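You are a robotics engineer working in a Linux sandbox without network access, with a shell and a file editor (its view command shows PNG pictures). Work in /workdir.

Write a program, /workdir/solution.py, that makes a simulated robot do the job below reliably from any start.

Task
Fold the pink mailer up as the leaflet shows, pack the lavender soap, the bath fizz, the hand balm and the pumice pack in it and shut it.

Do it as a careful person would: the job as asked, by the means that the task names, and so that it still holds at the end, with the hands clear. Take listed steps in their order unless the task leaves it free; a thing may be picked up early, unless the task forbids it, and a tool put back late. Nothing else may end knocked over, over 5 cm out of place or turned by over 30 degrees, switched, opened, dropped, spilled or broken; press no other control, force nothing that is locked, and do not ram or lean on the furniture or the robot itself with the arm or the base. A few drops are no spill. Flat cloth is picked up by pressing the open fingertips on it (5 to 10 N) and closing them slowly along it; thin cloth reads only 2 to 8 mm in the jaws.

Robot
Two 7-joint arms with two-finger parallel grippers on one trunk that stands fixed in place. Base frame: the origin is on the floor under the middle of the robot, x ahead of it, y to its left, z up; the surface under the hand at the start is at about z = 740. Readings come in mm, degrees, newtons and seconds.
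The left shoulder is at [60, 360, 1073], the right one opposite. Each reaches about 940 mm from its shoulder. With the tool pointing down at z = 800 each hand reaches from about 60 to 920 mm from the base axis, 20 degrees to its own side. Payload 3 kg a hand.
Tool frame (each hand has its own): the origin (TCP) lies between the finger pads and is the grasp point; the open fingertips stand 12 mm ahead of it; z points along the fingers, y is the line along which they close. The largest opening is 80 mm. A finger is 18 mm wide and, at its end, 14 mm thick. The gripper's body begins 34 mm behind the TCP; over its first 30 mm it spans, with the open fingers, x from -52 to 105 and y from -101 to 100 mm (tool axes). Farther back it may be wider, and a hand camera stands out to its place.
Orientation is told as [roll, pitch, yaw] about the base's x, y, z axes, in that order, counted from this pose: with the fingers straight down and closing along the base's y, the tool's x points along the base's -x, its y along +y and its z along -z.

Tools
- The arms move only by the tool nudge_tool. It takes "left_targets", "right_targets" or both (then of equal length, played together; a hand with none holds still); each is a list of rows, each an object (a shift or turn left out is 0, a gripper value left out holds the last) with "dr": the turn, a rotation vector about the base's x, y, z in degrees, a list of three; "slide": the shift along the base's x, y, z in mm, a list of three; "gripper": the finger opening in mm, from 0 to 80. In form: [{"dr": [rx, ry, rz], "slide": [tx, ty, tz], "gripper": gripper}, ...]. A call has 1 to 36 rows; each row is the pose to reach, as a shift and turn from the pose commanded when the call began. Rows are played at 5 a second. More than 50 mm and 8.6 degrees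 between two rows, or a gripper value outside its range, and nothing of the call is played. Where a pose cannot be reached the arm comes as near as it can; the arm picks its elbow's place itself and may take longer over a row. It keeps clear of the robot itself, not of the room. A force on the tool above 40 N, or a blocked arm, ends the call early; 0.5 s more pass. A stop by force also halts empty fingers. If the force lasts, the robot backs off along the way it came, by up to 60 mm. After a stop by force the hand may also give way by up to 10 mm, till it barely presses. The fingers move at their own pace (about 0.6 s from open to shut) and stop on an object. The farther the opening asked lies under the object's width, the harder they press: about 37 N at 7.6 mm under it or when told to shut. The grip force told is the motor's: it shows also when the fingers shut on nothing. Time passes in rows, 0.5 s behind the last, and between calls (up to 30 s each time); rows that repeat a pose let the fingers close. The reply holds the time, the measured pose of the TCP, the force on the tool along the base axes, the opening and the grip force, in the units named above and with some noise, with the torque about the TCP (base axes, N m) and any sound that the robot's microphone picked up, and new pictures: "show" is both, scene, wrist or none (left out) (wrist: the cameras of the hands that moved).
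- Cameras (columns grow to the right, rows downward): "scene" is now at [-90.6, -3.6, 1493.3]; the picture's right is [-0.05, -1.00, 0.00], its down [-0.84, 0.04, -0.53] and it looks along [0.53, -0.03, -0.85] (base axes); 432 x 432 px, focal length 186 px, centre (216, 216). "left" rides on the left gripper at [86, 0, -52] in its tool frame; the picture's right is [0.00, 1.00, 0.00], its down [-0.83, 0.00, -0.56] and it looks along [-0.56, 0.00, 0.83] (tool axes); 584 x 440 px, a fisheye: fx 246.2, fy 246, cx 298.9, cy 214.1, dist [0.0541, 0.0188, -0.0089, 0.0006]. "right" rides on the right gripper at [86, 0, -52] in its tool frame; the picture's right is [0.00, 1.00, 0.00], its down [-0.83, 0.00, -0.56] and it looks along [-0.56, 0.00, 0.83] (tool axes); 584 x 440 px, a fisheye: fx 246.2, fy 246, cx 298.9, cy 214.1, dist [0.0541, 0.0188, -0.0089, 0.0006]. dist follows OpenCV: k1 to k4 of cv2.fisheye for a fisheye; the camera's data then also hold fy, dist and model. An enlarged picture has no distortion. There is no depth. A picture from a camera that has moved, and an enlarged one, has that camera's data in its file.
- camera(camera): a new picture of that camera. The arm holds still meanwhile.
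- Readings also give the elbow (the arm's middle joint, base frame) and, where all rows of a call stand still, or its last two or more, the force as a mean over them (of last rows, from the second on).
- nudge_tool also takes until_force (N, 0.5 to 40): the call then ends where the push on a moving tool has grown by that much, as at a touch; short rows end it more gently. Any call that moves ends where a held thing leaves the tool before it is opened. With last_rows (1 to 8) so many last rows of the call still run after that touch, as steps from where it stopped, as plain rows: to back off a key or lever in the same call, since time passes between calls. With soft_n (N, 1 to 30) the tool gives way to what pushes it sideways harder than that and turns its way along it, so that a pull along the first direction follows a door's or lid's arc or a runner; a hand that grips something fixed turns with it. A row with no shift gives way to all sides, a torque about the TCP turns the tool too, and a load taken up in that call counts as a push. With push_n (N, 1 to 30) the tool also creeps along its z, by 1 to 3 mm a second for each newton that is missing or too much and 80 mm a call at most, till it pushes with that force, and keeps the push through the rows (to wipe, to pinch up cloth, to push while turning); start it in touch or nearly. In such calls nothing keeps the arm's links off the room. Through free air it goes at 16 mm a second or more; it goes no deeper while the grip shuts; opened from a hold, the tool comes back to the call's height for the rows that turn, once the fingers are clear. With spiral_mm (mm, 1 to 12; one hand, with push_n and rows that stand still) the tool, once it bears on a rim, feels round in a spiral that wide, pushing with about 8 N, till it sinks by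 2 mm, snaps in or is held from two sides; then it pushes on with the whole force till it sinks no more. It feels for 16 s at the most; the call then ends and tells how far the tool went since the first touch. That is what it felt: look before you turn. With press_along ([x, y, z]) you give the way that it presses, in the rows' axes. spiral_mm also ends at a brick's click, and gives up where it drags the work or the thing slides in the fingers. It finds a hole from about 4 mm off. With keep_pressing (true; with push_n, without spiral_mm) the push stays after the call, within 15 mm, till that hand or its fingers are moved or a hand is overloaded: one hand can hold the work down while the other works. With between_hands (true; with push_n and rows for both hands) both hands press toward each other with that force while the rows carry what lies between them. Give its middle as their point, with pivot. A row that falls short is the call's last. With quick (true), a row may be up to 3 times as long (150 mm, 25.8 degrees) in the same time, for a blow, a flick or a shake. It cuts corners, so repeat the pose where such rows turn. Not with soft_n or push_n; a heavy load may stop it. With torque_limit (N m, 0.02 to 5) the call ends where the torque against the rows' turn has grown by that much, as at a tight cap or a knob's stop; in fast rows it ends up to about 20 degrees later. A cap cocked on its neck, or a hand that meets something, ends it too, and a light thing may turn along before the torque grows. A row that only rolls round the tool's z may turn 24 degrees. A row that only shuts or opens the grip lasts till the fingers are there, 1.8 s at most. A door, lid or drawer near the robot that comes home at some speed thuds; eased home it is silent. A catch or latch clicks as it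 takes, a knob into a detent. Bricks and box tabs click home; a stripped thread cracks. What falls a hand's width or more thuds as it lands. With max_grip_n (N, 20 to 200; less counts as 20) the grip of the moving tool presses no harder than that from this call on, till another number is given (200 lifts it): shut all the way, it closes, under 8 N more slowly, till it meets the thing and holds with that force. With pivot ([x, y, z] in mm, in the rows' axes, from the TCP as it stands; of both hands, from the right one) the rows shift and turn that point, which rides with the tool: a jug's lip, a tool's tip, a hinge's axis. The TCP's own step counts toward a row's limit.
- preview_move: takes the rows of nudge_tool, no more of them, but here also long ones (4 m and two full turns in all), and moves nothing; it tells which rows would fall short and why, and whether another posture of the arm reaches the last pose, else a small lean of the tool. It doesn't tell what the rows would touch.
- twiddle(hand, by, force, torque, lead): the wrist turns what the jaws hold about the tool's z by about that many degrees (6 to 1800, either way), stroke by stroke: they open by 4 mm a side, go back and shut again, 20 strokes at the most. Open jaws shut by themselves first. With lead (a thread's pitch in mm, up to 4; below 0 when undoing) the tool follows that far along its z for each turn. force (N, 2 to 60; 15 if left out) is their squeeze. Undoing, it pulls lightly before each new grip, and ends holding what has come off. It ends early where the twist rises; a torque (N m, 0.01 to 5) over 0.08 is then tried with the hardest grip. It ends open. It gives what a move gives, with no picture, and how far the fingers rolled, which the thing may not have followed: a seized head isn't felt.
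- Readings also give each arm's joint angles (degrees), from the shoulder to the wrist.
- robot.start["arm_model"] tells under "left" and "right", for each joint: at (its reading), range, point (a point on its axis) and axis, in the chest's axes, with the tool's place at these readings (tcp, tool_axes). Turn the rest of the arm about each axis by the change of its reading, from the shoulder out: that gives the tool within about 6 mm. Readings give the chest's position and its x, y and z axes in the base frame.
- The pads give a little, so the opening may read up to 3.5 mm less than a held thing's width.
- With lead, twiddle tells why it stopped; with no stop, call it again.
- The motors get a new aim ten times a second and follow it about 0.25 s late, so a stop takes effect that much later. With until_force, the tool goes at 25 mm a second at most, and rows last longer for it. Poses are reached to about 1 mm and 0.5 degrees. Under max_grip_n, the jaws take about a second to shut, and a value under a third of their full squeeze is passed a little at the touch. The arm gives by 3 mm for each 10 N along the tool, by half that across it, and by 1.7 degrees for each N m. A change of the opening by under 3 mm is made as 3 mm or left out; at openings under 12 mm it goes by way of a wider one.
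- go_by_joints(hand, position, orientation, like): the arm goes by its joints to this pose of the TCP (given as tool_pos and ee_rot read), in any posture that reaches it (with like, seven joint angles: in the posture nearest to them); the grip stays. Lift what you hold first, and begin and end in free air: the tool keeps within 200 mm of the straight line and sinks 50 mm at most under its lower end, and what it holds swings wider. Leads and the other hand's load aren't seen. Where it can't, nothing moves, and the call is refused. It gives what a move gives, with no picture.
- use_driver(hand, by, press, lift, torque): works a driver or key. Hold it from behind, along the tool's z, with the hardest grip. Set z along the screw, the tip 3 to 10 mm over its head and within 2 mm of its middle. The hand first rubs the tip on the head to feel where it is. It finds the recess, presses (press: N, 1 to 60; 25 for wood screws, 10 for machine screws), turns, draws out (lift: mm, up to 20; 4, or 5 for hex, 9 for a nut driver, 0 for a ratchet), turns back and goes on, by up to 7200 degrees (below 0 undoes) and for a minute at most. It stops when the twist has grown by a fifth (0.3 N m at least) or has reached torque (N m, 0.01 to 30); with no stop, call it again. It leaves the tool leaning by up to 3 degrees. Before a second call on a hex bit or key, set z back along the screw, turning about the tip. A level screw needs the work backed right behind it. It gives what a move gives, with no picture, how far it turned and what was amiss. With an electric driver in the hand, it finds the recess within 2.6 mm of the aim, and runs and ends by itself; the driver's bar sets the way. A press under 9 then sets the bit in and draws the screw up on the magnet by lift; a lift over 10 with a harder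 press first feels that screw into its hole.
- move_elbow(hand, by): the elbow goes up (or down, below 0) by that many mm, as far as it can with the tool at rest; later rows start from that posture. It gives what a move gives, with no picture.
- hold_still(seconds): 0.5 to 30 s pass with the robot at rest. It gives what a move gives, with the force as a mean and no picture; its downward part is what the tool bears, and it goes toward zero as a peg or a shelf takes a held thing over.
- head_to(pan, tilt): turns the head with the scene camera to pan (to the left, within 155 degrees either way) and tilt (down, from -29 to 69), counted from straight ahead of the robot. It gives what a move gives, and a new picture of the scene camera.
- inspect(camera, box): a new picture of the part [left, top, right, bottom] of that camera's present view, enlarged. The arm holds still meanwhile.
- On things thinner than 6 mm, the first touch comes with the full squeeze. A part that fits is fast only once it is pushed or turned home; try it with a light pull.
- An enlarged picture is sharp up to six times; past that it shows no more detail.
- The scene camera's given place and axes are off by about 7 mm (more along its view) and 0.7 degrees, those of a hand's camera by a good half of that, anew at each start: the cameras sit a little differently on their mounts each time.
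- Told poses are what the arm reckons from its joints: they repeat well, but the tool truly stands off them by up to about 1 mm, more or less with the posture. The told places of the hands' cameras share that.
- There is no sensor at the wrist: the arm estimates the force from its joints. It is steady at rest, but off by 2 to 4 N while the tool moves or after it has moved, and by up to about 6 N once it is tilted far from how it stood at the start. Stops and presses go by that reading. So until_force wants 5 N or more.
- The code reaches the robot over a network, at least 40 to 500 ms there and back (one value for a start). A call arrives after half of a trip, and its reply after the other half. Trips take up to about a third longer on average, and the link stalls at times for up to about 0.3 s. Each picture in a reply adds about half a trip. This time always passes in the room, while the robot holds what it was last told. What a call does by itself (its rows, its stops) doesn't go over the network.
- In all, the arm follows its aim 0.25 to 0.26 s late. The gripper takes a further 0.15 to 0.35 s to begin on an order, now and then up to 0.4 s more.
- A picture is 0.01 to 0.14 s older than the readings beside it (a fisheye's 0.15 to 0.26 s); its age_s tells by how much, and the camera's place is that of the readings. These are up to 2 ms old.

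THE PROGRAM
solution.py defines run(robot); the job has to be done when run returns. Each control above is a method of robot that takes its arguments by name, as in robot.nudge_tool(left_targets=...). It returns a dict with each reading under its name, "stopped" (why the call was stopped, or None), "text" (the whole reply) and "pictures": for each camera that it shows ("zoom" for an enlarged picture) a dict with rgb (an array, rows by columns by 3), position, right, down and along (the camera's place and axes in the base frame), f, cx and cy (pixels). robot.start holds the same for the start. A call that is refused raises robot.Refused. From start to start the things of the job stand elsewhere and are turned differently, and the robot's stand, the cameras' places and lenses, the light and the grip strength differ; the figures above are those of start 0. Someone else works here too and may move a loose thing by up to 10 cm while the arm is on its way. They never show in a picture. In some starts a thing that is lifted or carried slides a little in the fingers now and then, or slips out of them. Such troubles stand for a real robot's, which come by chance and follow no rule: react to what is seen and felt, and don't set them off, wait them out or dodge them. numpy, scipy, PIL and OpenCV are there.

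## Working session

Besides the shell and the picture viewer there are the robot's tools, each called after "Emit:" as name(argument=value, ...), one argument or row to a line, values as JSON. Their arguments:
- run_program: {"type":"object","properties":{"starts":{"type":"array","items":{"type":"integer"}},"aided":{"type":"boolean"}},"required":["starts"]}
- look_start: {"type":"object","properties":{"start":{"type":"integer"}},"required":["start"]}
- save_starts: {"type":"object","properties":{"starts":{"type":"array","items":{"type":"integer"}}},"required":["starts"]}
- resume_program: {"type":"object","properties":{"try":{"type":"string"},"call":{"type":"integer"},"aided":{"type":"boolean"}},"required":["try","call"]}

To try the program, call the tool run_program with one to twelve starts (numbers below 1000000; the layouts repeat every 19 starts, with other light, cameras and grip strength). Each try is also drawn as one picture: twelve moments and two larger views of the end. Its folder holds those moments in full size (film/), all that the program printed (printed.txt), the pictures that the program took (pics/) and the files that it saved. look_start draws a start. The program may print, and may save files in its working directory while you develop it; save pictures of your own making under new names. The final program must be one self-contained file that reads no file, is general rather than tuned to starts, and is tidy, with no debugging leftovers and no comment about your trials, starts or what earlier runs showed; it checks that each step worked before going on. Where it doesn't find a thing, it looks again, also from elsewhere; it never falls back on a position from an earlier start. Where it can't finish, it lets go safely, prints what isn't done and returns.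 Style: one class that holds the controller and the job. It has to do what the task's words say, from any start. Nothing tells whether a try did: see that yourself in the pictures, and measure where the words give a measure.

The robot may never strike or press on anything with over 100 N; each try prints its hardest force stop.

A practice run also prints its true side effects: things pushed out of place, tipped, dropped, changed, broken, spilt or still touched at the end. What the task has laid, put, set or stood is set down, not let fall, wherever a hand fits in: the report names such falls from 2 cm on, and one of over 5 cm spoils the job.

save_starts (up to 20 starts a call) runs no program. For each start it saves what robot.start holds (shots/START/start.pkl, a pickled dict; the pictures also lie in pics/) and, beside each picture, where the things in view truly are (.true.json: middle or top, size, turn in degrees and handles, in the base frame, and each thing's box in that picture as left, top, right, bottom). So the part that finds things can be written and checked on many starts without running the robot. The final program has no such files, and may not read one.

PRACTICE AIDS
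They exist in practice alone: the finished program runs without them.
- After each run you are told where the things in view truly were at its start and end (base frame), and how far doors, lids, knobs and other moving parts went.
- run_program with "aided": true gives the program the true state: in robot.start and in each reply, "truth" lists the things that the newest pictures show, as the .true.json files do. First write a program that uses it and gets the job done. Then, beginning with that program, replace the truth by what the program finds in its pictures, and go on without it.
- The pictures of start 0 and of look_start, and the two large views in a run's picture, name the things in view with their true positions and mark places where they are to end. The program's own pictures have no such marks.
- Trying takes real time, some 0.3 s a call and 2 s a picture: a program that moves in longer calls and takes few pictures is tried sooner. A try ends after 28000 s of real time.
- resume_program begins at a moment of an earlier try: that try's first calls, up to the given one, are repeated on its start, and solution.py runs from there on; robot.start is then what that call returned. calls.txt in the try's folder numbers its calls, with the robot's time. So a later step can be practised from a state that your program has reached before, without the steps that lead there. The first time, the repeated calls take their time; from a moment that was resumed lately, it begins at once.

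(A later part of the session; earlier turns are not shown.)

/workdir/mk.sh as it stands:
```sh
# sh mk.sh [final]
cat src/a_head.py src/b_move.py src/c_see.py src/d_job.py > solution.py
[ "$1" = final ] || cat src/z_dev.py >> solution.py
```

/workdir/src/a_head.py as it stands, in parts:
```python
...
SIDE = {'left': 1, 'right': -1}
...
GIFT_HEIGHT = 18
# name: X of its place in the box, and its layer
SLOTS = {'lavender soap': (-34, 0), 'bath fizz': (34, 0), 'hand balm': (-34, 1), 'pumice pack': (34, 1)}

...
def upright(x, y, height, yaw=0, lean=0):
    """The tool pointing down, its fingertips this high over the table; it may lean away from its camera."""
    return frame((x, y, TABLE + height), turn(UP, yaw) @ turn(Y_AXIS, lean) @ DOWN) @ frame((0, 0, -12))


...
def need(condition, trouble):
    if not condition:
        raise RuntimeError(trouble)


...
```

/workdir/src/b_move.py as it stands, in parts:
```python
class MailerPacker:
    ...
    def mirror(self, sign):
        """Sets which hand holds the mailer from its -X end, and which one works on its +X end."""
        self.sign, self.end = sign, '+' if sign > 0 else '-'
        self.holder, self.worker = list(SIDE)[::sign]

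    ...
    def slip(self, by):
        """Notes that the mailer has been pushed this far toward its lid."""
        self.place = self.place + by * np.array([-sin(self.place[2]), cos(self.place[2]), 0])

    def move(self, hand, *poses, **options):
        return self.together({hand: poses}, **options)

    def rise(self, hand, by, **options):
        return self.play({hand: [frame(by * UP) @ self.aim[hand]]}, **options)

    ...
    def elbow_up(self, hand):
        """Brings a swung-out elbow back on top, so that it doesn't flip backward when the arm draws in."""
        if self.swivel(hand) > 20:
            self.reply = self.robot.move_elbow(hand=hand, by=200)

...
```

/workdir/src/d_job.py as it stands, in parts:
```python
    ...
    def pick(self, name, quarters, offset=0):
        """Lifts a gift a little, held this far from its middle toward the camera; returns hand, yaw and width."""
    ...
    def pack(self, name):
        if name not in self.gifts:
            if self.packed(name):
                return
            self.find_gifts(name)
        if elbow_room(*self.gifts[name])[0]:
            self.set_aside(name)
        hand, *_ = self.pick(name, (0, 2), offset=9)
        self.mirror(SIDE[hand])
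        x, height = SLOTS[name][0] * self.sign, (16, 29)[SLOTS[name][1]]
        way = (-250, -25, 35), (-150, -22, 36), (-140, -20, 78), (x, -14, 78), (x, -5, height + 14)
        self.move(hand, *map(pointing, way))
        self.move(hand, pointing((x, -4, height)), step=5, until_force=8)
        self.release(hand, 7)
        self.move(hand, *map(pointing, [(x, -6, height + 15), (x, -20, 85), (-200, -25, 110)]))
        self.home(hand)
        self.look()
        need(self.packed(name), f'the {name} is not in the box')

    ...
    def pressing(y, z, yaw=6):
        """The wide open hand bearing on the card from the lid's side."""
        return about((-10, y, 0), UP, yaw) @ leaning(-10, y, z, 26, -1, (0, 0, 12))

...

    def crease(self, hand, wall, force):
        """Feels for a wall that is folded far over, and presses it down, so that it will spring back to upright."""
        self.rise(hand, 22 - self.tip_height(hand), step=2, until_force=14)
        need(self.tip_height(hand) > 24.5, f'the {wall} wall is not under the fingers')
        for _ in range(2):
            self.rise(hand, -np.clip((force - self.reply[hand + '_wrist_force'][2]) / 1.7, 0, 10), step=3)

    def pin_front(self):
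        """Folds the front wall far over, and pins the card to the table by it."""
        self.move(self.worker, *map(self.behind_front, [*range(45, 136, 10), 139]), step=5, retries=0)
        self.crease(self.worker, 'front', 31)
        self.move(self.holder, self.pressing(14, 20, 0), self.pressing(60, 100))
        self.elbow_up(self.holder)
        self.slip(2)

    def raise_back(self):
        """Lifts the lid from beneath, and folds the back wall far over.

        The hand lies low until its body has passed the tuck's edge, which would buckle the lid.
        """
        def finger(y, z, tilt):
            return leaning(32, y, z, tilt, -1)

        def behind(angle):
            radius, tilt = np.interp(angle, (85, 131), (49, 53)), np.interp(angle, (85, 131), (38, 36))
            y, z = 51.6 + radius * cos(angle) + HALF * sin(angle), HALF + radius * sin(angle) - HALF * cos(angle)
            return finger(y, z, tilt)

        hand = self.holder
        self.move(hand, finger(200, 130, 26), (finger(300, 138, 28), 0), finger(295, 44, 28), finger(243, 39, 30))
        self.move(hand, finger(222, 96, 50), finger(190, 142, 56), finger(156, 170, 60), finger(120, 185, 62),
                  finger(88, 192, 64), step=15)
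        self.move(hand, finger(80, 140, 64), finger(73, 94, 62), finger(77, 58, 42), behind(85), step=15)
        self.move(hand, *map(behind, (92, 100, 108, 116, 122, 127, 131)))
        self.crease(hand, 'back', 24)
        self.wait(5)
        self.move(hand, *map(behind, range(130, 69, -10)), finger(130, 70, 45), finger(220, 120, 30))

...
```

```bash
cd /workdir && cat src/z_dev.py; ls runs | tail -20; ls dev
```

```text
# ---- development only ----
import pickle, sys, base64, time
TN={'front wall':'front','back wall':'back','lid':'lid','tuck flap':'tuck'}
for a_,b_ in (('left','-'),('right','+')):
    TN.update({a_+' outer wall':'outer'+b_,a_+' wall top':'top'+b_,a_+' inner wall':'inner'+b_,a_+' front ear':'front ear'+b_,a_+' back ear':'back ear'+b_,a_+' lid wing':'wing'+b_})
SHORT={'base':'B'}|{n:(''.join(w[0] for w in n.split())+n[-1] if ' ' in n else n[:2]+n[-1] if n[-1] in '+-' else n[:2]) for n in NAMES[1:]}
def true_state(t):
    folds={TN[k]:v['now'] for k,v in t.items() if k in TN}; m=t.get('pink mailer')
    if m is None: return None,folds
    c=np.array(m['centre'][:2],float); yaws=[]
    for n,a in (('front wall',0),('back wall',0),('lid',0),('left outer wall',90),('right outer wall',90)):
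        if n in t: ax=t[n]['axis']; yaws.append((np.degrees(np.arctan2(ax[1],ax[0]))+a-m['yaw']+90)%180-90)
    yaw=m['yaw']+(np.clip(np.mean(yaws),-.5,.5) if yaws else 0); R=turn(UP,yaw)[:2,:2]; cs=[c]
    for n,p in {'back wall':(0,51.6),'front wall':(0,-51.6),'left outer wall':(-98.3,0),'right outer wall':(98.3,0)}.items():
        if n in t: cs.append(t[n]['pivot'][:2]-R@p)
    return np.array([*np.mean(cs,0),yaw]),folds
def ints(v): return '['+' '.join('%.0f'%x for x in v)+']'
class Proxy:
    def __init__(s,robot): s.r=robot; s.start=robot.start; s.Refused=robot.Refused; s.calls=0; s.truth={}; s.pics=[]; s.t=0; s.notes=[]
    def __getattr__(s,n):
        def call(**k):
            s.calls+=1; r=getattr(s.r,n)(**k); t={x['name'].replace('pink mailer ',''):x for x in r.get('truth',[])}
            if n in('camera','inspect','head_to'): s.truth.update(t); s.pics+=[(k.get('camera','scene'),p) for p in r['pictures'].values()]
            else: s.truth=t; s.pics=[]; s.t=r.get('time',s.t)
            if n=='move_elbow': log('  elbow',k['hand'],ints(r[k['hand']+'_joint angles']),r['stopped'],[l for l in r['text'].split('\n') if not l.startswith(('time','left_','right_','chest','head pan','left joints allow','right joints allow','stops so far'))])
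            if n=='go_by_joints': log('  tidied',k['hand'],ints(r[k['hand']+'_joint angles']),r['stopped'] or '',*[l for l in r['text'].split('\n') if not l.startswith(('time','left_','right_','chest','head pan','left joints allow','right joints allow','stops so far'))])
            return r
        return call
LOG=open('log.txt','w',buffering=1)
def log(*a): print(*a,file=LOG)
def both(*a): log(*a); sys.stdout.write(' '.join(map(str,a))+'\n')
def packed_pics(pics): return [(c,dict(p,rgb=cv2.imencode('.png',p['rgb'])[1])) for c,p in pics]
STATE=('mounts','trust','beige','gifts','place','folds','doubt','other_shapes','sign','held','edge','leaflet')
HELP=False; RESUME=None
class Dev(MailerPacker):
    n=0
    def where(s):
        f=sys._getframe(2)
        while f.f_code.co_name in('send','play','together','move','rise','grip','pinch','stand','feel_table','hold_down','fit','look','glance','touch','release','<lambda>'): f=f.f_back
        return '%s:%d'%(f.f_code.co_name,f.f_lineno)
    def state(s): return pickle.loads(pickle.dumps({k:getattr(s,k) for k in STATE if hasattr(s,k)}))
    def send(s,rows,options):
        try: return super().send(rows,options)
        finally:
            tp,tf=true_state(s.robot.truth); R=turn(UP,s.place[2]); out='%3d t%.0f %s'%(s.robot.calls,s.robot.t,s.where())
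            for h in rows:
                tip=moved(s.local(s.pose(h)),(0,0,12)); out+=' %s[%.0f %.0f %.1f] F%s w%.1f'%(h[0].upper(),*tip,ints(R.T@s.reply[h+'_wrist_force']*[s.sign,1,1]),s.reply[h+'_width'])
                q=s.reply[h+'_joint angles']
                if abs(q[2])>70 or s.where().startswith('pin_front'): out+=' q'+ints(q[:3])
            if tp is not None:
                m=s.robot.truth['pink mailer']; out+=' box'+ints([*(R.T[:2,:2]@(tp-s.place)[:2]*[s.sign,1]),m['centre'][2]-741,wrap(tp[2]-s.place[2])*s.sign])
            out+=' '+' '.join('%s%.0f'%(SHORT[k]+'=',v) for k,v in tf.items() if abs(v)>2.5 and not(abs(v-90)<2.5 and k[-1] in'+-' and 'wing' not in k))
            note=[l for l in s.reply['text'].split('\n') if not l.startswith(('time','left_','right_','chest','head pan','left joints allow','right joints allow','stops so far'))]
            note=' | '.join(note); log(out,'TOUCH' if 'as was asked' in note else ('NOTE '+note[:260] if note else ''))
            if note and 'as was asked' not in note and note!='heard: click': log('    q',ints(s.reply['left_joint angles']),ints(s.reply['right_joint angles']))
    def fit(s,reach,least,learn):
        prior=s.state(); s.robot.pics=[]; t0=time.process_time(); ok=super().fit(reach,least,learn); tp,tf=true_state(s.robot.truth); s.n+=1; w=s.where()
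        pickle.dump(dict(prior=prior,args=(reach,least,learn),truth=s.robot.truth,pics=packed_pics(s.robot.pics),where=w),open('f%02d_%s.pkl'%(s.n,w.split(':')[0]),'wb'))
        out='# f%02d %s ok=%d seen %.2f n%d cpu%.1f at%s'%(s.n,w,ok,s.seen(),len(s.hits),time.process_time()-t0,ints(s.place)); bad=not ok
        if tp is not None:
            e=s.place-tp; e[2]=wrap(e[2]); out+=' err[%.1f %.1f %.1f]'%tuple(e); bad|=(np.abs(e)>((9,9,3) if learn else (5,5,3))).any()
        out+=' '+' '.join('%s=%.0f/%s(%.1f)'%(SHORT[k],s.folds[k],'%.0f'%tf[k] if k in tf else '?',s.seen(k)) for k in prior['doubt'])
        wrong=[k for k in prior['doubt'] if k in tf and abs(tf[k]-s.folds[k])>12 and 'ear' not in k]
        if HELP and tp is not None and (bad or wrong) and (ok or s.place.any()) and np.linalg.norm((tp-prior['place'])[:2])<reach*1.5:
            s.place=s.place-e; s.folds.update({k:tf[k] for k in prior['doubt'] if k in tf}); s.doubt={k:min(d,6) for k,d in s.doubt.items()}; ok=True; both(out,'HELPED')
        else: log(out)
        return ok
    def spot(s,views,name):
        g=super().spot(views,name); t=s.robot.truth.get(name)
        log('  spot',name,None if g is None else ints(g),'' if t is None else 'true'+ints([*t['centre'],t['yaw'],t.get('tilt',0)]))
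        return g
    def packed(s,name):
        ok=super().packed(name); t=s.robot.truth.get(name); tp,_=true_state(s.robot.truth)
        log('  packed',name,ok,'' if t is None or tp is None else ints([*moved(np.linalg.inv(on_table(*tp)),t['centre']),(t['yaw']-tp[2])%180-90,t.get('tilt',0)])); return ok
    def survey(s):
        super().survey(); log('edge',s.edge,'leaflet',ints(s.leaflet.ravel()))
    def route(s):
        r=super().route(); log('route',r[0],ints(r[1][0]),ints(r[1][6]),ints(r[1][-1])); return r
    def insist(s,what,step,*a):
        k=[w[0] for w in MailerPacker.steps_of_job(s)].index(what); pickle.dump(dict(s.state(),step=k,call=s.robot.calls),open('s%02d.pkl'%k,'wb'))
        log('== %d %s call %d t=%.0f'%(k,what,s.robot.calls,s.robot.t))
        def logged():
            try: step()
            except Exception as e: log('!! FAILED',what,repr(e)); raise
        return super().insist(what,logged,*a)
    def steps_of_job(s):
        steps=super().steps_of_job()
        if RESUME:
            st=pickle.loads(base64.b64decode(RESUME)); s.__dict__.update({k:st[k] for k in STATE if k in st}); s.mirror(s.sign); s.scene=s.snap('scene'); steps=steps[st['step']:]
        return steps[:LAST] if not RESUME else steps
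LAST=99
def run(robot):
    p=Proxy(robot); Dev(p).run(); log('== end call %d t=%.0f'%(p.calls,p.t)); print('t=%.0f'%p.t)
078_start50
078_start51
078_start52
078_start54
078_start55
079_start54
080_start54
081_start57
081_start59
081_start63
081_start65
081_start66
081_start67
081_start68
081_start71
081_start72
081_start73
081_start74
081_start75
082_start63
arm.py
cal.pkl
col.py
e1.py
e2.py
e3.py
e4.py
e5.py
e6.py
e7.py
e8.py
final.py
frames.json
ik10.py
ik11.py
ik2.py
ik3.py
ik4.py
ik5.py
ik6.py
ik7.py
ik8.py
ik9.py
iksim.py
job.py
job_053.py
lib0.py
mock.py
off.py
p0.py
p2.py
p3.py
r.py
r_053.py
sheet.py
src_061
src_069
src_076
src_078
t1.py
t1b.py
t2.py
t3.py
t4.py
t5.py
tail.py
top.py
v1.py
v2.py
v3.py
vt.py
```

```bash
cd /workdir && cp -r src dev/src_081 && for s in 72 57 66 74; do echo "--- $s"; grep -n -A14 "pin_front" runs/081_start$s/log.txt | cut -c1-230 | head -22; done
```

```text
--- 72
110:120 t216 pin_front:991 L[33 -22 34.4] F[-2 -3 1] w0.0 q[-4 32 28] box[-0 5 0 1] fr=133 ba=16 
111-121 t218 crease:984 L[35 -21 30.6] F[-1 1 3] w0.0 box[-0 8 0 2] fr=135 ba=16 TOUCH
112-122 t220 crease:987 L[34 -21 25.4] F[1 2 15] w0.0 box[-0 8 0 2] fr=139 ba=16 fe-=-8 fe+=-8 
113-123 t222 crease:987 L[35 -20 21.6] F[-2 5 33] w0.0 box[-0 8 0 2] fr=145 ba=16 fe-=-17 fe+=-17 
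114:124 t224 pin_front:993 R[-10 60 99.3] F[-0 -1 -0] w80.0 q[15 18 30] box[1 10 0 3] fr=140 fe-=-9 ba=17 fe+=-9 
115-  elbow right [15 18 30 139 57 9 -96] None ['right hand out of reach, approached as far as the arm can: row 1']
116-126 t229 raise_back:1011 R[32 249 35.0] F[0 0 -1] w0.0 box[0 8 0 3] fr=140 fe-=-9 ba=20 fe+=-9 
117-127 t233 raise_back:1012 R[32 91 184.6] F[1 3 -1] w0.0 box[1 8 1 2] fr=140 fe-=-9 li=9 ba=75 fe+=-9 
118-128 t237 raise_back:1014 R[32 64 45.4] F[-0 3 1] w0.0 box[1 8 0 2] fr=140 ba=97 fe-=-9 fe+=-9 
119-129 t239 raise_back:1015 R[33 29 37.3] F[-1 12 4] w0.0 box[2 5 1 3] fr=141 ba=133 li=-12 fe-=-10 
120-130 t241 crease:984 R[33 27 35.9] F[0 7 5] w0.0 box[2 4 0 3] fr=139 ba=135 li=-15 fe-=-9 TOUCH
121-131 t243 crease:987 R[34 24 32.5] F[-3 4 21] w0.0 box[2 4 0 3] fr=139 ba=140 li=-23 fe-=-8 be-=-6 be+=-6 
122-132 t244 crease:987 R[34 23 31.6] F[-0 1 21] w0.0 box[2 4 0 3] fr=139 ba=141 li=-25 fe-=-8 be-=-9 be+=-9 
123-134 t253 raise_back:1018 R[31 224 114.0] F[0 -1 -0] w0.0 box[2 6 0 4] fr=138 fe-=-7 ba=81 li=-11 fe+=-7 
124-135 t256 raise_walls:1026 L[20 -115 95.1] F[-0 -0 -3] w0.0 box[-5 26 0 5] fr=82 li=-11 fe-=-5 fe+=-5 ba=80 
125-136 t260 home:442 L[-28 -285 278.4] F[-1 2 -3] w0.0 R[-18 370 278.5] F[-0 -1 -0] w0.0 box[-5 11 0 5] li=-11 fr=82 fe+=-5 fe-=-5 ba=80 
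126-# f08 raise_walls:1029 ok=1 seen 0.82 n497 cpu0.6 at[449 32 174] err[0.9 0.0 0.4] fr=82/82(0.7) ba=80/80(0.8) li=-10/-11(0.2)
127-== 4 turn the mailer round call 139 t=260
128-140 t264 turn_round:1048 L[5 -440 259.4] F[-1 1 -1] w0.0 box[-1 0 0 0] li=-11 ba=80 
--- 57
86: 94 t151 pin_front:991 L[34 -22 35.1] F[-1 2 7] w0.0 q[-39 62 57] box[2 7 0 2] fr=130 ba=16 
87- 95 t153 crease:984 L[34 -21 26.4] F[-0 4 17] w0.0 box[2 7 0 2] fr=138 ba=16 fe-=-7 fe+=-7 
88- 96 t154 crease:987 L[34 -20 22.9] F[-3 6 29] w0.0 box[2 7 0 2] fr=143 ba=16 fe-=-18 fe+=-18 
89- 97 t155 crease:987 L[34 -20 21.7] F[-3 6 29] w0.0 box[2 7 0 2] fr=145 ba=16 fe-=-23 fe+=-23 
90: 98 t157 pin_front:993 R[-10 59 99.2] F[2 1 -1] w79.4 q[9 26 30] box[2 6 0 2] fr=147 fe-=-25 ba=16 fe+=-25 
91-  elbow right [9 26 30 130 36 12 -82] None ['right hand out of reach, approached as far as the arm can: row 1']
92-100 t162 raise_back:1011 R[32 249 34.2] F[1 0 -3] w0.0 box[2 4 0 2] fr=148 fe-=-27 ba=19 fe+=-27 
93-101 t166 raise_back:1012 R[32 91 184.7] F[0 2 -0] w0.0 box[2 4 0 2] fr=148 fe-=-28 li=9 ba=75 fe+=-28 
94-102 t170 raise_back:1014 R[32 65 43.6] F[2 5 -1] w0.0 box[2 4 0 2] fr=148 ba=91 fe-=-28 fe+=-28 
95-103 t172 raise_back:1015 R[33 28 37.0] F[-0 11 2] w0.0 box[2 3 0 2] fr=148 ba=132 li=-9 fe-=-28 fe+=-28 
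96-104 t174 crease:984 R[35 27 36.0] F[1 8 5] w0.0 box[4 3 0 2] fr=144 ba=134 li=-12 fe-=-22 fe+=-22 TOUCH
97-105 t175 crease:987 R[35 24 33.0] F[-1 4 19] w0.0 box[4 3 0 2] fr=144 ba=138 li=-20 fe-=-20 be-=-4 be+=-4 
98-106 t176 crease:987 R[35 23 31.6] F[-1 4 21] w0.0 box[4 3 0 2] fr=144 ba=140 li=-23 fe-=-20 be-=-7 be+=-7 
99-108 t185 raise_back:1018 R[29 224 114.2] F[2 -0 -1] w0.0 box[4 4 0 2] fr=143 fe-=-19 ba=80 li=-10 fe+=-19 
100-109 t188 raise_walls:1026 L[18 -115 93.0] F[-0 3 1] w0.0 box[-2 21 1 3] fr=88 li=-10 fe-=-13 fe+=-13 ba=79 
101-110 t191 home:442 L[-24 -179 154.8] F[-1 1 0] w0.0 q[-70 16 81] R[-89 377 278.6] F[1 -1 -1] w0.0 box[-2 6 1 3] fr=88 fe+=-13 fe-=-13 li=-10 ba=79 
102-  tidied left [4 -29 0 153 -0 55 4] 
103-# f07 raise_walls:1029 ok=1 seen 0.83 n513 cpu0.7 at[525 42 175] err[-0.3 -0.4 -0.0] fr=88/88(0.7) ba=78/?(0.8) li=-9/-10(0.3)
104-== 4 turn the mailer round call 114 t=194
--- 66
86: 94 t147 pin_front:991 L[33 -22 35.2] F[-2 -3 5] w0.0 q[-49 67 60] box[0 6 0 1] fr=131 ba=15 
87- 95 t149 crease:984 L[34 -21 26.3] F[-2 -1 17] w0.0 box[0 6 0 1] fr=140 ba=15 fe-=-10 fe+=-10 
88- 96 t150 crease:987 L[34 -20 22.7] F[-3 2 30] w0.0 box[0 6 0 1] fr=145 ba=15 fe-=-22 fe+=-22 
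89- 97 t151 crease:987 L[34 -20 21.7] F[-2 2 28] w0.0 box[0 6 0 1] fr=146 ba=15 fe-=-27 fe+=-27 
90: 98 t153 pin_front:993 R[-11 60 99.8] F[-2 -1 -1] w79.6 q[14 19 30] box[0 6 0 1] fr=148 fe-=-28 ba=16 fe+=-28 
91-  elbow right [14 19 30 138 55 10 -96] None ['right hand out of reach, approached as far as the arm can: row 1']
92-100 t157 raise_back:1011 R[30 249 34.7] F[-2 0 -0] w0.0 box[0 3 0 1] fr=148 fe-=-28 ba=18 fe+=-28 
93-101 t161 raise_back:1012 R[31 91 184.8] F[-1 -2 -1] w0.0 box[0 3 0 1] fr=148 fe-=-28 li=9 ba=74 fe+=-28 
94-102 t164 raise_back:1014 R[31 64 44.3] F[0 4 1] w0.0 box[0 3 0 1] fr=148 ba=89 fe-=-28 fe+=-28 
95-103 t166 raise_back:1015 R[31 28 37.4] F[-3 9 2] w0.0 box[1 3 1 1] fr=148 ba=132 li=-10 fe-=-28 fe+=-28 
96-104 t168 crease:984 R[33 26 36.6] F[-2 5 4] w0.0 box[2 3 0 1] fr=144 ba=133 li=-12 fe-=-23 fe+=-23 TOUCH
97-105 t169 crease:987 R[33 23 32.9] F[-3 3 21] w0.0 box[2 3 0 1] fr=144 ba=138 li=-21 fe-=-22 be-=-3 be+=-3 
98-106 t170 crease:987 R[33 23 31.9] F[-1 2 21] w0.0 box[2 3 0 1] ba=139 fr=144 li=-23 fe-=-21 be-=-6 be+=-6 
99-108 t179 raise_back:1018 R[30 224 113.7] F[-2 -1 -1] w0.0 box[2 5 0 2] fr=143 fe-=-20 ba=80 li=-10 fe+=-20 
100-109 t182 raise_walls:1026 L[19 -116 93.8] F[-1 -0 -1] w0.0 box[-4 19 0 4] fr=88 li=-10 fe-=-13 fe+=-13 ba=78 
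101-110 t185 home:442 L[5 -182 154.6] F[-1 1 0] w0.0 q[-87 29 95] R[-36 370 278.6] F[-0 -1 -1] w0.0 box[-4 4 0 4] fr=88 fe+=-13 fe-=-13 li=-10 ba=78 
102-  tidied left [5 -29 0 153 0 55 4] 
103-# f07 raise_walls:1029 ok=1 seen 0.83 n460 cpu0.5 at[455 38 -183] err[0.8 -1.0 0.1] fr=88/88(0.7) ba=78/78(0.8) li=-8/-10(0.2)
104-== 4 turn the mailer round call 114 t=189
--- 74
87: 95 t153 pin_front:991 R[34 -23 35.0] F[3 -2 6] w0.0 q[32 32 -11] box[2 6 0 2] fr=131 ba=16 
88- 96 t155 crease:984 R[34 -21 26.8] F[-0 1 15] w0.0 box[2 6 0 2] fr=139 ba=16 fe+=-8 fe-=-8 
89- 97 t156 crease:987 R[34 -19 22.8] F[-1 2 31] w0.0 box[2 6 0 2] fr=145 ba=16 fe+=-22 fe-=-22 
90- 98 t157 crease:987 R[35 -18 22.2] F[-1 3 29] w0.0 box[2 6 0 2] fr=147 ba=16 fe+=-28 fe-=-28 
91: 99 t159 pin_front:993 L[-12 61 99.7] F[-1 -1 -1] w80.0 q[-1 25 40] box[2 5 0 2] fr=148 fe+=-28 ba=16 fe-=-28 
92-  elbow left [12 22 29 135 46 12 -92] None ['left hand out of reach, approached as far as the arm can: row 1']
93-101 t164 raise_back:1011 L[31 250 34.2] F[1 -0 -1] w0.0 box[2 3 0 2] fr=148 fe+=-28 ba=19 fe-=-28 
94-102 t168 raise_back:1012 L[31 92 185.0] F[0 3 -0] w0.0 box[2 3 0 2] fr=148 fe+=-28 li=9 ba=74 fe-=-28 
95-103 t171 raise_back:1014 L[32 65 44.6] F[-1 5 0] w0.0 box[2 3 0 2] fr=148 ba=90 fe+=-28 fe-=-28 
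96-104 t173 raise_back:1015 L[32 29 37.2] F[-1 9 1] w0.0 box[2 2 0 2] fr=148 ba=131 li=-9 fe+=-28 fe-=-28 
97-105 t175 crease:984 L[33 27 36.4] F[-2 7 5] w0.0 box[3 2 0 2] fr=144 ba=133 li=-12 fe+=-22 TOUCH
98-106 t177 crease:987 L[33 24 33.1] F[-2 3 18] w0.0 box[3 2 0 2] ba=137 fr=144 li=-19 fe+=-21 
99-107 t178 crease:987 L[34 24 31.0] F[-2 2 21] w0.0 box[3 2 0 2] ba=140 fr=144 li=-24 fe+=-21 be+=-6 be-=-6 
100-109 t187 raise_back:1018 L[31 223 114.3] F[-1 0 -0] w0.0 box[3 4 0 2] fr=143 fe+=-19 ba=80 li=-11 fe-=-19 
101-110 t190 raise_walls:1026 R[20 -115 94.1] F[3 1 0] w0.0 box[-2 21 1 3] fr=88 li=-11 fe+=-13 fe-=-13 ba=79 
102-111 t193 home:442 L[-71 369 278.1] F[0 -1 -2] w0.0 R[-56 -286 277.2] F[2 0 0] w0.0 box[-2 5 1 3] li=-11 fe-=-13 fr=88 fe+=-13 ba=79 
103-# f07 raise_walls:1029 ok=1 seen 0.74 n525 cpu0.6 at[489 -38 2] err[-0.3 0.8 0.2] fr=84/88(0.5) ba=79/79(0.6) li=-10/-11(0.1)
104-== 4 turn the mailer round call 114 t=193
105-115 t196 turn_round:1048 R[-4 -431 257.4] F[1 2 1] w0.0 box[0 -1 1 -0] li=-11 ba=79 fr=88 
```

```bash
cd /workdir && grep -h "packed" runs/081_start*/log.txt | head -60; sed -n '/== 15/,$p' runs/081_start63/log.txt | cut -c1-220 | head -90
```

```text
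  packed lavender soap True [-35 6 12 0 0]
  packed bath fizz True [33 5 12 0 0]
  packed hand balm True [-34 4 30 0 0]
  packed pumice pack True [35 4 30 0 0]
  packed lavender soap True [-34 5 12 -0 0]
  packed bath fizz True [33 4 12 -0 0]
  packed hand balm True [-34 6 30 -0 0]
  packed pumice pack True [34 6 30 -0 0]
  packed lavender soap True [-35 5 12 0 0]
  packed bath fizz True [34 6 12 -1 0]
  packed hand balm True [-34 5 30 0 0]
  packed pumice pack True [34 5 30 0 0]
  packed lavender soap True [-35 4 12 0 0]
  packed bath fizz True [34 4 12 0 0]
  packed hand balm True [-34 4 30 0 0]
  packed pumice pack True [33 4 30 0 0]
  packed lavender soap True [-33 6 12 0 0]
  packed bath fizz True [35 5 12 0 0]
  packed hand balm True [-32 4 30 0 0]
  packed pumice pack True [36 6 30 0 0]
  packed lavender soap True [-33 5 12 1 0]
  packed bath fizz True [34 7 12 1 0]
  packed hand balm True [-34 5 30 -0 0]
  packed pumice pack True [34 5 30 -0 0]
  packed lavender soap True [-35 7 12 0 0]
  packed bath fizz True [34 7 12 0 0]
  packed hand balm True [-35 6 30 0 0]
  packed pumice pack True [33 5 30 0 0]
  packed lavender soap True [-34 6 12 0 0]
  packed bath fizz True [34 3 12 -1 0]
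  packed hand balm True [-34 4 30 0 0]
  packed pumice pack True [35 6 30 0 0]
  packed lavender soap True [-33 6 12 0 0]
  packed bath fizz True [35 6 12 0 0]
  packed hand balm True [-33 6 30 0 0]
  packed pumice pack True [34 5 30 0 0]
  packed lavender soap True [-34 5 12 -0 0]
  packed bath fizz True [34 5 12 -0 0]
  packed hand balm True [-34 5 30 -0 0]
  packed pumice pack True [34 6 30 -0 0]
  packed lavender soap True [-35 4 12 0 0]
  packed bath fizz True [34 5 12 -1 0]
  packed hand balm True [-34 5 30 0 0]
  packed pumice pack True [34 4 30 0 0]
  packed lavender soap False [-419 99 9 -2 0]
  packed lavender soap True [-36 5 12 0 0]
  packed bath fizz True [33 5 12 -1 0]
  packed hand balm True [-34 4 30 0 0]
  packed pumice pack True [34 5 30 -1 0]
== 15 crease the wings and the tuck call 321 t=548
322 t554 take_lid:1112 L[-71 57 144.5] F[-3 0 -5] w55.8 box[0 -2 0 -0] li=-4 ba=90 fr=89 
323 t556 take_lid:1113 L[-72 56 144.5] F[-3 -0 -4] w3.1 box[0 -1 0 -0] li=-4 ba=90 fr=89 
324 t556 fold_flaps:1252 L[-72 52 144.6] F[-4 -1 -3] w3.1 box[-0 -0 0 -0] ba=90 fr=89 
325 t560 squeeze_wing:1226 R[116 108 123.6] F[4 -2 1] w44.5 box[0 0 1 -0]  
326 t563 squeeze_wing:1227 R[58 48 124.0] F[4 -3 2] w44.9 box[-0 1 1 0] wi+=141 ba=90 
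327 t565 squeeze_wing:1228 R[58 50 123.9] F[3 -1 1] w6.1 box[-0 0 1 -0] wi+=172 ba=90 
328 t566 free_lid:1128 L[-72 53 144.7] F[-3 -3 -3] w3.1 box[-1 0 0 -1] wi+=172 ba=90 
329 t567 free_lid:1129 L[-72 53 144.8] F[-4 0 -4] w56.1 box[-1 0 0 -1] wi+=172 ba=91 
330 t568 free_lid:1131 L[-128 54 186.5] F[-2 0 -4] w56.1 box[-1 0 1 -1] wi+=172 ba=91 
331 t570 free_lid:1133 L[-190 -52 194.8] F[-0 0 -2] w56.1 box[-1 0 1 -1] wi+=172 ba=91 fr=90 
332 t574 squeeze_wing:1226 L[115 108 124.0] F[2 -0 -5] w43.9 box[1 1 1 0] wi+=172 ba=91 
333 t576 squeeze_wing:1227 L[58 48 124.0] F[5 -1 -4] w44.2 box[-0 -0 0 -0] wi+=172 wi-=145 
334 t578 squeeze_wing:1228 L[58 49 123.8] F[3 -0 -5] w7.5 box[2 1 1 0] wi+=172 wi-=172 
336 t584 free_wing:1231 L[190 47 189.4] F[3 0 -4] w43.5 box[2 0 1 0] wi+=172 ba=90 wi-=98 
337 t587 bend_tuck:1243 L[25 79 206.8] F[-1 -1 -2] w0.0 box[-1 0 1 -1] wi+=172 ba=90 wi-=98 
338 t590 bend_tuck:1244 L[25 -6 146.5] F[-1 3 2] w0.0 box[-1 0 0 1] wi+=172 tu=111 ba=90 wi-=98 
339 t592 bend_tuck:1245 L[-120 25 249.6] F[-2 0 -2] w0.0 box[-2 0 1 -0] wi+=172 tu=55 ba=90 wi-=98 
340 t594 free_wing:1231 R[190 47 189.6] F[2 -2 0] w43.9 box[-3 1 0 -0] wi+=104 tu=55 wi-=98 li=-4 
341 t598 home:442 L[-328 -41 279.9] F[-1 -0 -1] w0.0 R[333 -43 280.2] F[1 -0 -1] w43.9 box[-3 1 0 -0] wi-=98 wi+=104 tu=55 
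# f26 fold_flaps:1263 ok=1 seen 0.75 n390 cpu0.7 at[475 5 270] err[1.5 -0.0 -0.1] li=-3/?(0.7) wi+=103/104(0.7) wi-=98/98(0.4)
== 16 shut the lid call 344 t=598
345 t605 tuck_in:1285 L[-30 72 193.8] F[-1 1 -1] w59.8 R[230 82 105.2] F[1 -1 1] w79.9 box[-0 -2 0 0] tu=55 li=-4 wi-=98 wi+=104 ba=90 
346 t608 tuck_in:1287 L[-30 32 158.9] F[-3 3 -0] w59.8 box[0 -2 0 0] tu=74 li=12 wi-=98 wi+=103 ba=91 fr=90 
347 t609 tuck_in:1288 L[-30 0 132.2] F[-2 -2 4] w50.0 box[0 -2 0 0] tu=91 li=30 wi-=98 wi+=103 ba=91 fr=90 
348 t611 tuck_in:1289 L[-30 -12 121.4] F[-1 -1 3] w42.5 box[1 1 0 -0] tu=95 li=37 wi-=98 fr=90 wi+=103 ba=91 
349 t615 tuck_in:1290 R[10 59 42.8] F[1 4 1] w79.9 box[0 0 0 -0] ba=91 tu=97 li=35 wi-=98 wi+=103 
350 t618 tuck_in:1291 L[-30 -18 97.7] F[-1 -1 4] w36.0 box[0 -0 0 -0] ba=91 tu=116 li=49 wi-=98 fr=90 wi+=103 NOTE stopped in row 6 (left hand): the held thing left the tool; the commanded pose is now the measured one
    q [36 15 2 140 -27 17 -27] [-10 70 57 82 -31 84 -130]
351 t620 tuck_in:1291 R[10 58 43.0] F[1 2 1] w79.9 box[0 -1 0 -0] ba=91 tu=115 li=48 wi-=98 fr=90 wi+=103 
352 t621 tuck_in:1291 L[-30 -17 95.6] F[-2 -3 4] w39.4 box[0 -0 0 -0] ba=91 tu=116 li=49 wi-=98 fr=90 wi+=103 
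353 t623 tuck_in:1292 L[-30 -24 81.6] F[-3 -1 3] w38.8 box[0 -1 0 -0] ba=91 tu=116 li=61 wi-=98 fr=90 
354 t625 tuck_in:1293 L[-30 -28 76.5] F[0 -1 2] w39.8 box[0 -2 0 0] ba=91 tu=113 li=65 wi-=98 fr=90 
355 t627 tuck_in:1294 R[200 92 64.3] F[-1 0 1] w79.9 box[0 3 0 0] tu=106 li=66 fr=90 wi-=98 ba=91 
356 t630 shut:1308 L[-29 -51 73.9] F[-6 -3 22] w57.1 box[0 -7 0 3] tu=100 li=77 fr=88 wi-=98 ba=91 
357 t631 shut:1310 L[-28 -50 72.8] F[0 2 0] w57.5 box[-0 -7 0 2] tu=98 li=79 fr=88 wi-=98 ba=90 NOTE stopped in row 6 (left hand): the force on the tool passed its limit at 44 N (the readings are from after the stop); th
    q [28 17 13 140 -14 21 -37] [-30 61 56 94 -32 87 -142]
359 t637 shut:1313 L[-29 -49 132.3] F[-1 0 -2] w57.5 box[-0 -7 0 2] li=79 tu=98 wi-=98 fr=88 
360 t640 home:442 L[-325 -45 279.4] F[-1 -0 -1] w57.5 R[245 46 136.0] F[1 1 -1] w79.9 box[-0 -7 0 2] wi+=103 li=79 ba=90 tu=98 fr=88 
  tidied right [4 -29 0 153 -0 55 5] 
# f27 shut:1317 ok=1 seen 0.85 n395 cpu0.3 at[468 5 272] err[0.5 -0.3 0.2] li=79/?(0.9)
!! FAILED shut the lid RuntimeError('the lid is not down')
365 t645 home:442 R[333 -53 280.2] F[0 1 -0] w79.9 box[-0 -0 0 -0] wi-=98 wi+=103 
366 t646 home:442 L[-326 -24 279.2] F[-1 1 -2] w57.5 box[-0 -0 0 -0] wi-=98 wi+=103 
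# f28 insist:1327 ok=1 seen 0.85 n396 cpu0.2 at[469 5 272] err[0.6 -0.3 0.2] li=79/?(0.9)
370 t650 shut:1307 L[-29 -44 154.8] F[-2 0 -1] w57.5 box[-0 -1 0 -0] li=79 tu=98 wi-=98 fr=88 wi+=103 
371 t655 shut:1308 L[-30 -50 73.9] F[-1 1 4] w57.8 box[-1 -0 0 -0] tu=98 li=79 fr=88 wi-=98 ba=90 TOUCH
372 t657 shut:1310 L[-30 -50 72.9] F[-3 1 4] w57.5 box[-1 -1 0 -0] tu=97 li=80 fr=88 wi-=98 ba=90 TOUCH
374 t662 shut:1313 L[-30 -51 132.4] F[-2 -0 -3] w57.5 box[-1 -1 0 0] li=80 tu=97 fr=88 wi-=98 wi+=103 
375 t664 home:442 L[-128 -42 181.1] F[-1 1 -2] w57.5 R[333 -53 280.1] F[0 0 -1] w79.9 box[-1 -1 0 0] wi-=98 li=80 tu=97 fr=88 ba=90 
  tidied left [5 -29 0 154 0 55 5] 
# f29 shut:1317 ok=1 seen 0.86 n397 cpu0.3 at[468 5 272] err[0.3 -0.4 -0.0] li=80/?(0.9)
!! FAILED shut the lid RuntimeError('the lid is not down')
380 t668 home:442 R[333 -53 280.2] F[1 0 1] w79.9 box[-0 -0 0 0] wi-=98 wi+=103 
381 t669 home:442 L[-326 -25 280.1] F[-1 1 -2] w57.5 box[-0 -0 0 0] wi-=98 wi+=103 
# f30 insist:1327 ok=1 seen 0.87 n399 cpu0.2 at[468 5 273] err[0.3 -0.3 0.0] li=80/?(0.9)
385 t673 shut:1307 L[-29 -44 155.5] F[-1 0 -1] w57.5 box[-0 -0 0 -0] li=80 tu=97 wi-=98 fr=88 wi+=103 
386 t678 shut:1308 L[-29 -51 72.4] F[-2 -1 4] w57.5 box[-0 -0 0 -0] tu=97 fr=88 li=80 wi-=98 ba=90 TOUCH
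387 t680 shut:1310 L[-28 -51 71.6] F[-1 0 2] w57.5 box[-0 -0 0 -0] tu=97 fr=88 li=81 wi-=98 ba=90 TOUCH
389 t686 shut:1313 L[-30 -51 130.5] F[-2 1 -2] w57.5 box[-0 -0 0 -0] li=81 tu=97 fr=88 wi-=98 ba=90 
390 t687 home:442 L[-129 -43 180.6] F[-1 -0 0] w57.5 R[333 -53 280.1] F[0 -1 1] w79.9 box[-0 -0 0 -0] wi-=98 li=81 tu=97 fr=88 ba=90 
  tidied left [5 -29 0 153 0 55 5] 
# f31 shut:1317 ok=1 seen 0.88 n399 cpu0.2 at[468 5 273] err[0.3 -0.4 0.0] li=81/?(0.9)
!! FAILED shut the lid RuntimeError('the lid is not down')
395 t691 home:442 R[333 -53 280.2] F[1 -0 -0] w79.9 box[-0 -0 0 -0] wi-=98 wi+=103 
396 t692 home:442 L[-326 -24 280.4] F[-1 0 -1] w57.5 box[-0 -0 0 -0] wi-=98 wi+=103 
# f32 insist:1327 ok=1 seen 0.88 n396 cpu0.2 at[468 5 273] err[0.3 -0.3 0.0] li=81/?(0.9)
400 t696 shut:1307 L[-30 -44 154.7] F[-1 1 -2] w57.5 box[-0 -0 0 -0] li=81 tu=97 fr=88 wi-=98 wi+=103 
401 t701 shut:1308 L[-30 -52 70.9] F[-6 -2 16] w57.1 box[-0 -0 0 -0] tu=96 fr=88 li=81 wi-=98 ba=90 
402 t703 shut:1310 L[-29 -51 69.6] F[-4 1 3] w57.8 box[-0 -0 0 -0] tu=95 fr=88 li=82 wi-=98 ba=90 TOUCH
404 t708 shut:1313 L[-29 -52 128.5] F[0 -0 -2] w57.5 box[-0 -1 0 -0] li=82 tu=96 fr=88 wi-=98 ba=90 
405 t710 home:442 L[-128 -42 178.5] F[-0 0 -0] w57.5 R[333 -53 280.2] F[1 -1 1] w79.9 box[-0 -1 0 -0] wi-=98 li=82 tu=96 fr=88 ba=90 
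  tidied left [5 -29 -0 154 0 55 5] 
# f33 shut:1317 ok=1 seen 0.88 n397 cpu0.3 at[468 5 273] err[0.6 -0.3 0.0] li=81/?(0.9)
!! FAILED shut the lid RuntimeError('the lid is not down')
410 t714 home:442 R[333 -53 280.0] F[1 -0 0] w79.9 box[-0 -1 0 -0] wi-=98 wi+=103 
411 t715 home:442 L[-326 -24 279.8] F[-0 2 -0] w57.5 box[-0 -1 0 -0] wi-=98 wi+=103 
# f34 insist:1327 ok=1 seen 0.87 n399 cpu0.2 at[468 5 273] err[0.5 -0.3 0.0] li=82/?(0.9)
415 t719 shut:1307 L[-29 -44 155.4] F[-1 -0 -1] w57.5 box[-0 -1 0 -0] li=82 tu=96 fr=88 wi-=98 wi+=103 
416 t724 shut:1308 L[-29 -52 69.9] F[-3 1 12] w57.5 box[-0 -1 0 -0] tu=95 fr=88 li=83 wi-=98 ba=90 
417 t726 shut:1310 L[-28 -51 70.4] F[-1 -1 6] w57.5 box[-0 -1 0 -0] tu=95 fr=88 li=83 wi-=98 ba=89 TOUCH
419 t732 shut:1313 L[-31 -52 127.9] F[-1 2 -1] w57.5 box[-0 -1 0 -0] li=82 tu=96 fr=88 wi-=98 ba=89 
420 t733 home:442 L[-129 -43 178.8] F[-1 1 -2] w57.5 R[333 -53 280.0] F[-0 -0 0] w79.9 box[-0 -1 0 -0] wi-=98 li=82 tu=96 fr=88 ba=89 
  tidied left [5 -29 -0 153 0 55 4] 
# f35 shut:1317 ok=1 seen 0.88 n395 cpu0.3 at[468 5 273] err[0.6 -0.6 0.0] li=81/?(0.9)
!! FAILED shut the lid RuntimeError('the lid is not down')
425 t738 home:442 R[333 -52 280.0] F[-0 -0 -0] w79.9 box[-1 -1 0 -0] wi-=98 wi+=103 
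426 t738 home:442 L[-326 -24 279.6] F[-0 -0 -2] w57.5 box[-1 -1 0 -0] wi-=98 wi+=103 
== end call 426 t=738
```

```bash
cd /workdir && python3 - <<'E'
import re
p='src/a_head.py'; s=open(p).read()
old="""# name: X of its place in the box, and its layer
SLOTS = {'lavender soap': (-34, 0), 'bath fizz': (34, 0), 'hand balm': (-34, 1), 'pumice pack': (34, 1)}"""
new="""# name: X of its place in the box, and its layer; the short gifts lie on top, well clear of the tuck
SLOTS = {'lavender soap': (-34, 0), 'bath fizz': (-34, 1), 'hand balm': (34, 0), 'pumice pack': (34, 1)}"""
assert old in s; open(p,'w').write(s.replace(old,new))
p='src/d_job.py'; s=open(p).read()
old="""        hand, *_ = self.pick(name, (0, 2), offset=9)
        self.mirror(SIDE[hand])
        x, height = SLOTS[name][0] * self.sign, (16, 29)[SLOTS[name][1]]
"""
new="""        x, layer = SLOTS[name]
        hand, *_ = self.pick(name, (0, 2), offset=(9, 13)[layer])
        self.mirror(SIDE[hand])
        x, height = x * self.sign, (16, 29)[layer]
"""
assert old in s; s=s.replace(old,new)
old=s[s.index("    def crease("):s.index("    def raise_back(")]
new='''    def crease(self, hand, wall, force):
        """Presses down a wall that is folded far over, so that it will spring back to upright."""
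        def lacking():
            return force - self.reply[hand + '_wrist_force'][2]

        for _ in range(3):
            self.rise(hand, -np.clip(lacking() / 1.7, 0, 9), step=3)
        need(lacking() < 12, f'the {wall} wall is not under the fingers')

    def pin_front(self):
        """Folds the front wall far over, and pins the card to the table by it."""
        self.move(self.worker, *map(self.behind_front, [*range(45, 136, 10), 139]), step=5, retries=0)
        self.crease(self.worker, 'front', 31)
        self.move(self.holder, self.pressing(14, 20, 0), self.pressing(60, 100))
        self.crease(self.worker, 'front', 26)
        self.elbow_up(self.holder)
        self.slip(2)

'''
s=s.replace(old,new); open(p,'w').write(s)
E
sh mk.sh && cat dev/mock.py | head -60 && python3 dev/mock.py | tail -20
```

```text
"""Dry run: kinematic only; vision stubbed; checks row limits and counts time."""
import sys,os,pickle,runpy,numpy as np,io,contextlib,tempfile
from scipy.spatial.transform import Rotation as Rot
class Refused(Exception): pass
class Mock:
    Refused=Refused
    def __init__(s):
        s.start=pickle.load(open('/workdir/shots/11/start.pkl','rb')); s.t=0; s.calls=0; s.r=dict(s.start); s.r['stopped']=None; s.r['text']='time'; s.w=3
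    def out(s): s.calls+=1; s.r['time']=s.t; return dict(s.r)
    def nudge_tool(s,**k):
        n=0; s.r['stopped']=None; s.r['text']='time'
        for h in ('left','right'):
            rows=k.get(h+'_targets')
            if not rows: continue
            assert 1<=len(rows)<=36; n=len(rows); p,R=np.zeros(3),Rot.identity()
            for i,r in enumerate(rows):
                q,Q=np.array(r['slide']),Rot.from_rotvec(r['dr'],degrees=True)
                assert np.linalg.norm(q-p)<=50 and np.degrees((Q*R.inv()).magnitude())<=8.6,'row %d %s %s'%(i,q-p,np.degrees((Q*R.inv()).magnitude()))
                p,R=q,Q
                if 'gripper' in r: assert 0<=r['gripper']<=80; s.r[h+'_width']=max(r['gripper'],s.w if k.get('max_grip_n')==20 else 3)
            if k.get('until_force') in(6,14,20): p=p*(.5 if k['until_force']==6 else .1); s.r['stopped']=s.r['text']='as was asked'
            s.r[h+'_tool_pos']=(s.r[h+'_tool_pos']+p).round(2).tolist()
            s.r[h+'_ee_rot']=(R*Rot.from_euler('xyz',s.r[h+'_ee_rot'],degrees=True)).as_euler('xyz',degrees=True).tolist()
        import traceback
        if any(f.name=='latch_side' for f in traceback.extract_stack()):
            for h in('left','right'):
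                if h+'_targets' in k: s.r[h+'_width']=max(s.r[h+'_width'],9.2)
        s.t+=.2*n+.8; return s.out()
    def camera(s,camera): s.t+=.5; return dict(s.out(),pictures={camera:s.start['pictures'][camera]})
    def inspect(s,camera,box): assert min(box)>=0 and max(box)<=432; s.t+=.5; return dict(s.out(),pictures={'zoom':s.start['pictures'][camera]})
    def head_to(s,**k): return s.camera('scene')
    def hold_still(s,seconds): s.t+=seconds; return s.out()
    def __getattr__(s,n): return lambda **k: s.out()
os.chdir(tempfile.mkdtemp()); G={}; exec(compile(open('/workdir/solution.py').read(),'solution.py','exec'),G); C=G['MailerPacker']; m=Mock()
real_fit=C.fit; real_grip=C.best_grip
def fit(s,reach,least,learn):
    if not s.gifts and not s.folds: return real_fit(s,reach,least,learn)
    p=s.place; f=dict(s.folds); real_fit(s,reach,2,False); s.place=p; s.folds=f
    for k,v in dict(front=85,back=78,tuck=55).items():
        if s.doubt.get(k,0)>20: s.folds[k]=v
    for k in ('wing+','wing-'):
        if k in s.doubt: s.folds[k]=100
    for k in s.doubt:
        if 'ear' in k: s.folds[k]=88
    s.other_shapes=[]
    if s.doubt.get('lid',0)>20: s.folds['lid']=90
    s.doubt={k:min(d,6) for k,d in s.doubt.items()}; return True
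def grip(s,name,*a):
    r=real_grip(s,name,*a); m.w=r[2]; m.last=s.gifts[name]; return r
real_spot=C.spot
C.fit=fit; C.best_grip=grip; C.spot=lambda s,v,n: real_spot(s,v,n) if len(v)>1 else m.last; real_packed=C.packed; C.packed=lambda s,n: real_packed(s,n) or True
real_check=C.check_side; real_sharp=C.sharpness
def check(s):
    try: real_check(s)
    except RuntimeError: pass
C.check_side=check; C.sharpness=lambda s,*a: np.zeros(3) if s.gifts=={} and s.folds.get('tuck') else real_sharp(s,*a)
G['run'](m); print('mock: %d calls, %.0f s'%(m.calls,m.t))
if os.path.exists('log.txt'): os.system('cp log.txt /tmp/mock_log.txt')
Could not raise the front and back walls: the front wall is not under the fingersTraceback (most recent call last):
  File "/workdir/dev/mock.py", line 57, in <module>
    G['run'](m); print('mock: %d calls, %.0f s'%(m.calls,m.t))
    ~~~~~~~~^^^
  File "solution.py", line 1459, in run
    p=Proxy(robot); Dev(p).run(); log('== end call %d t=%.0f'%(p.calls,p.t)); print('t=%.0f'%p.t)
                    ~~~~~~~~~~^^
  File "solution.py", line 1357, in run
    while steps and self.insist(*steps[0]):
                    ~~~~~~~~~~~^^^^^^^^^^^
  File "solution.py", line 1451, in insist
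    return super().insist(what,logged,*a)
           ~~~~~~~~~~~~~~^^^^^^^^^^^^^^^^
  File "solution.py", line 1332, in insist
    step()
    ~~~~^^
  File "solution.py", line 1449, in logged
    try: step()
         ~~~~^^
  File "solution.py", line 1208, in first_side
    self.steady_lid()
    ~~~~~~~~~~~~~~~^^
  File "solution.py", line 1125, in steady_lid
    self.take_lid()
    ~~~~~~~~~~~~~^^
  File "solution.py", line 1115, in take_lid
    back, lid = self.folds['back'], self.folds['lid']
                                    ~~~~~~~~~~^^^^^^^
KeyError: 'lid'
```

```bash
cd /workdir && grep -n "folds.get\|not self.folds\|self.folds, self.doubt" src/[a-d]*.py; grep -n "folds" src/z_dev.py | cut -c1-160
```

```text
src/a_head.py:229:        if folds.get(name):
src/b_move.py:10:        self.place, self.folds, self.doubt, self.other_shapes = np.zeros(3), {}, {}, []
src/c_see.py:112:        angles = self.folds.get(name, 0) + np.linspace(-doubt, doubt, int(doubt / 2) * 2 + 1)
src/c_see.py:152:            self.folds.update({name: self.folds.get(name, 0) + step[3 + k] for k, name in enumerate(names)})
src/c_see.py:163:        self.place, self.folds, self.doubt, self.trust = place, dict(folds), dict(doubt), trust
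src/d_job.py:211:        self.glance(learn=not self.folds)
src/d_job.py:212:        front, back = self.folds.get('front', 0), self.folds.get('back', 0)
src/d_job.py:273:        if self.folds.get('back', 0) < 50:
src/d_job.py:405:        curled = self.folds.get('top' + end, 0) + self.folds.get('inner' + end, 0) > 70
src/d_job.py:452:        return self.folds.get('outer' + self.end, 0) > 78
10:    folds={TN[k]:v['now'] for k,v in t.items() if k in TN}; m=t.get('pink mailer')
11:    if m is None: return None,folds
18:    return np.array([*np.mean(cs,0),yaw]),folds
35:STATE=('mounts','trust','beige','gifts','place','folds','doubt','other_shapes','sign','held','edge','leaflet')
64:        out+=' '+' '.join('%s=%.0f/%s(%.1f)'%(SHORT[k],s.folds[k],'%.0f'%tf[k] if k in tf else '?',s.seen(k)) for k in prior['doubt'])
65:        wrong=[k for k in prior['doubt'] if k in tf and abs(tf[k]-s.folds[k])>12 and 'ear' not in k]
67:            s.place=s.place-e; s.folds.update({k:tf[k] for k in prior['doubt'] if k in tf}); s.doubt={k:min(d,6) for k,d in s.doubt.items()}; ok=True; both(o
```

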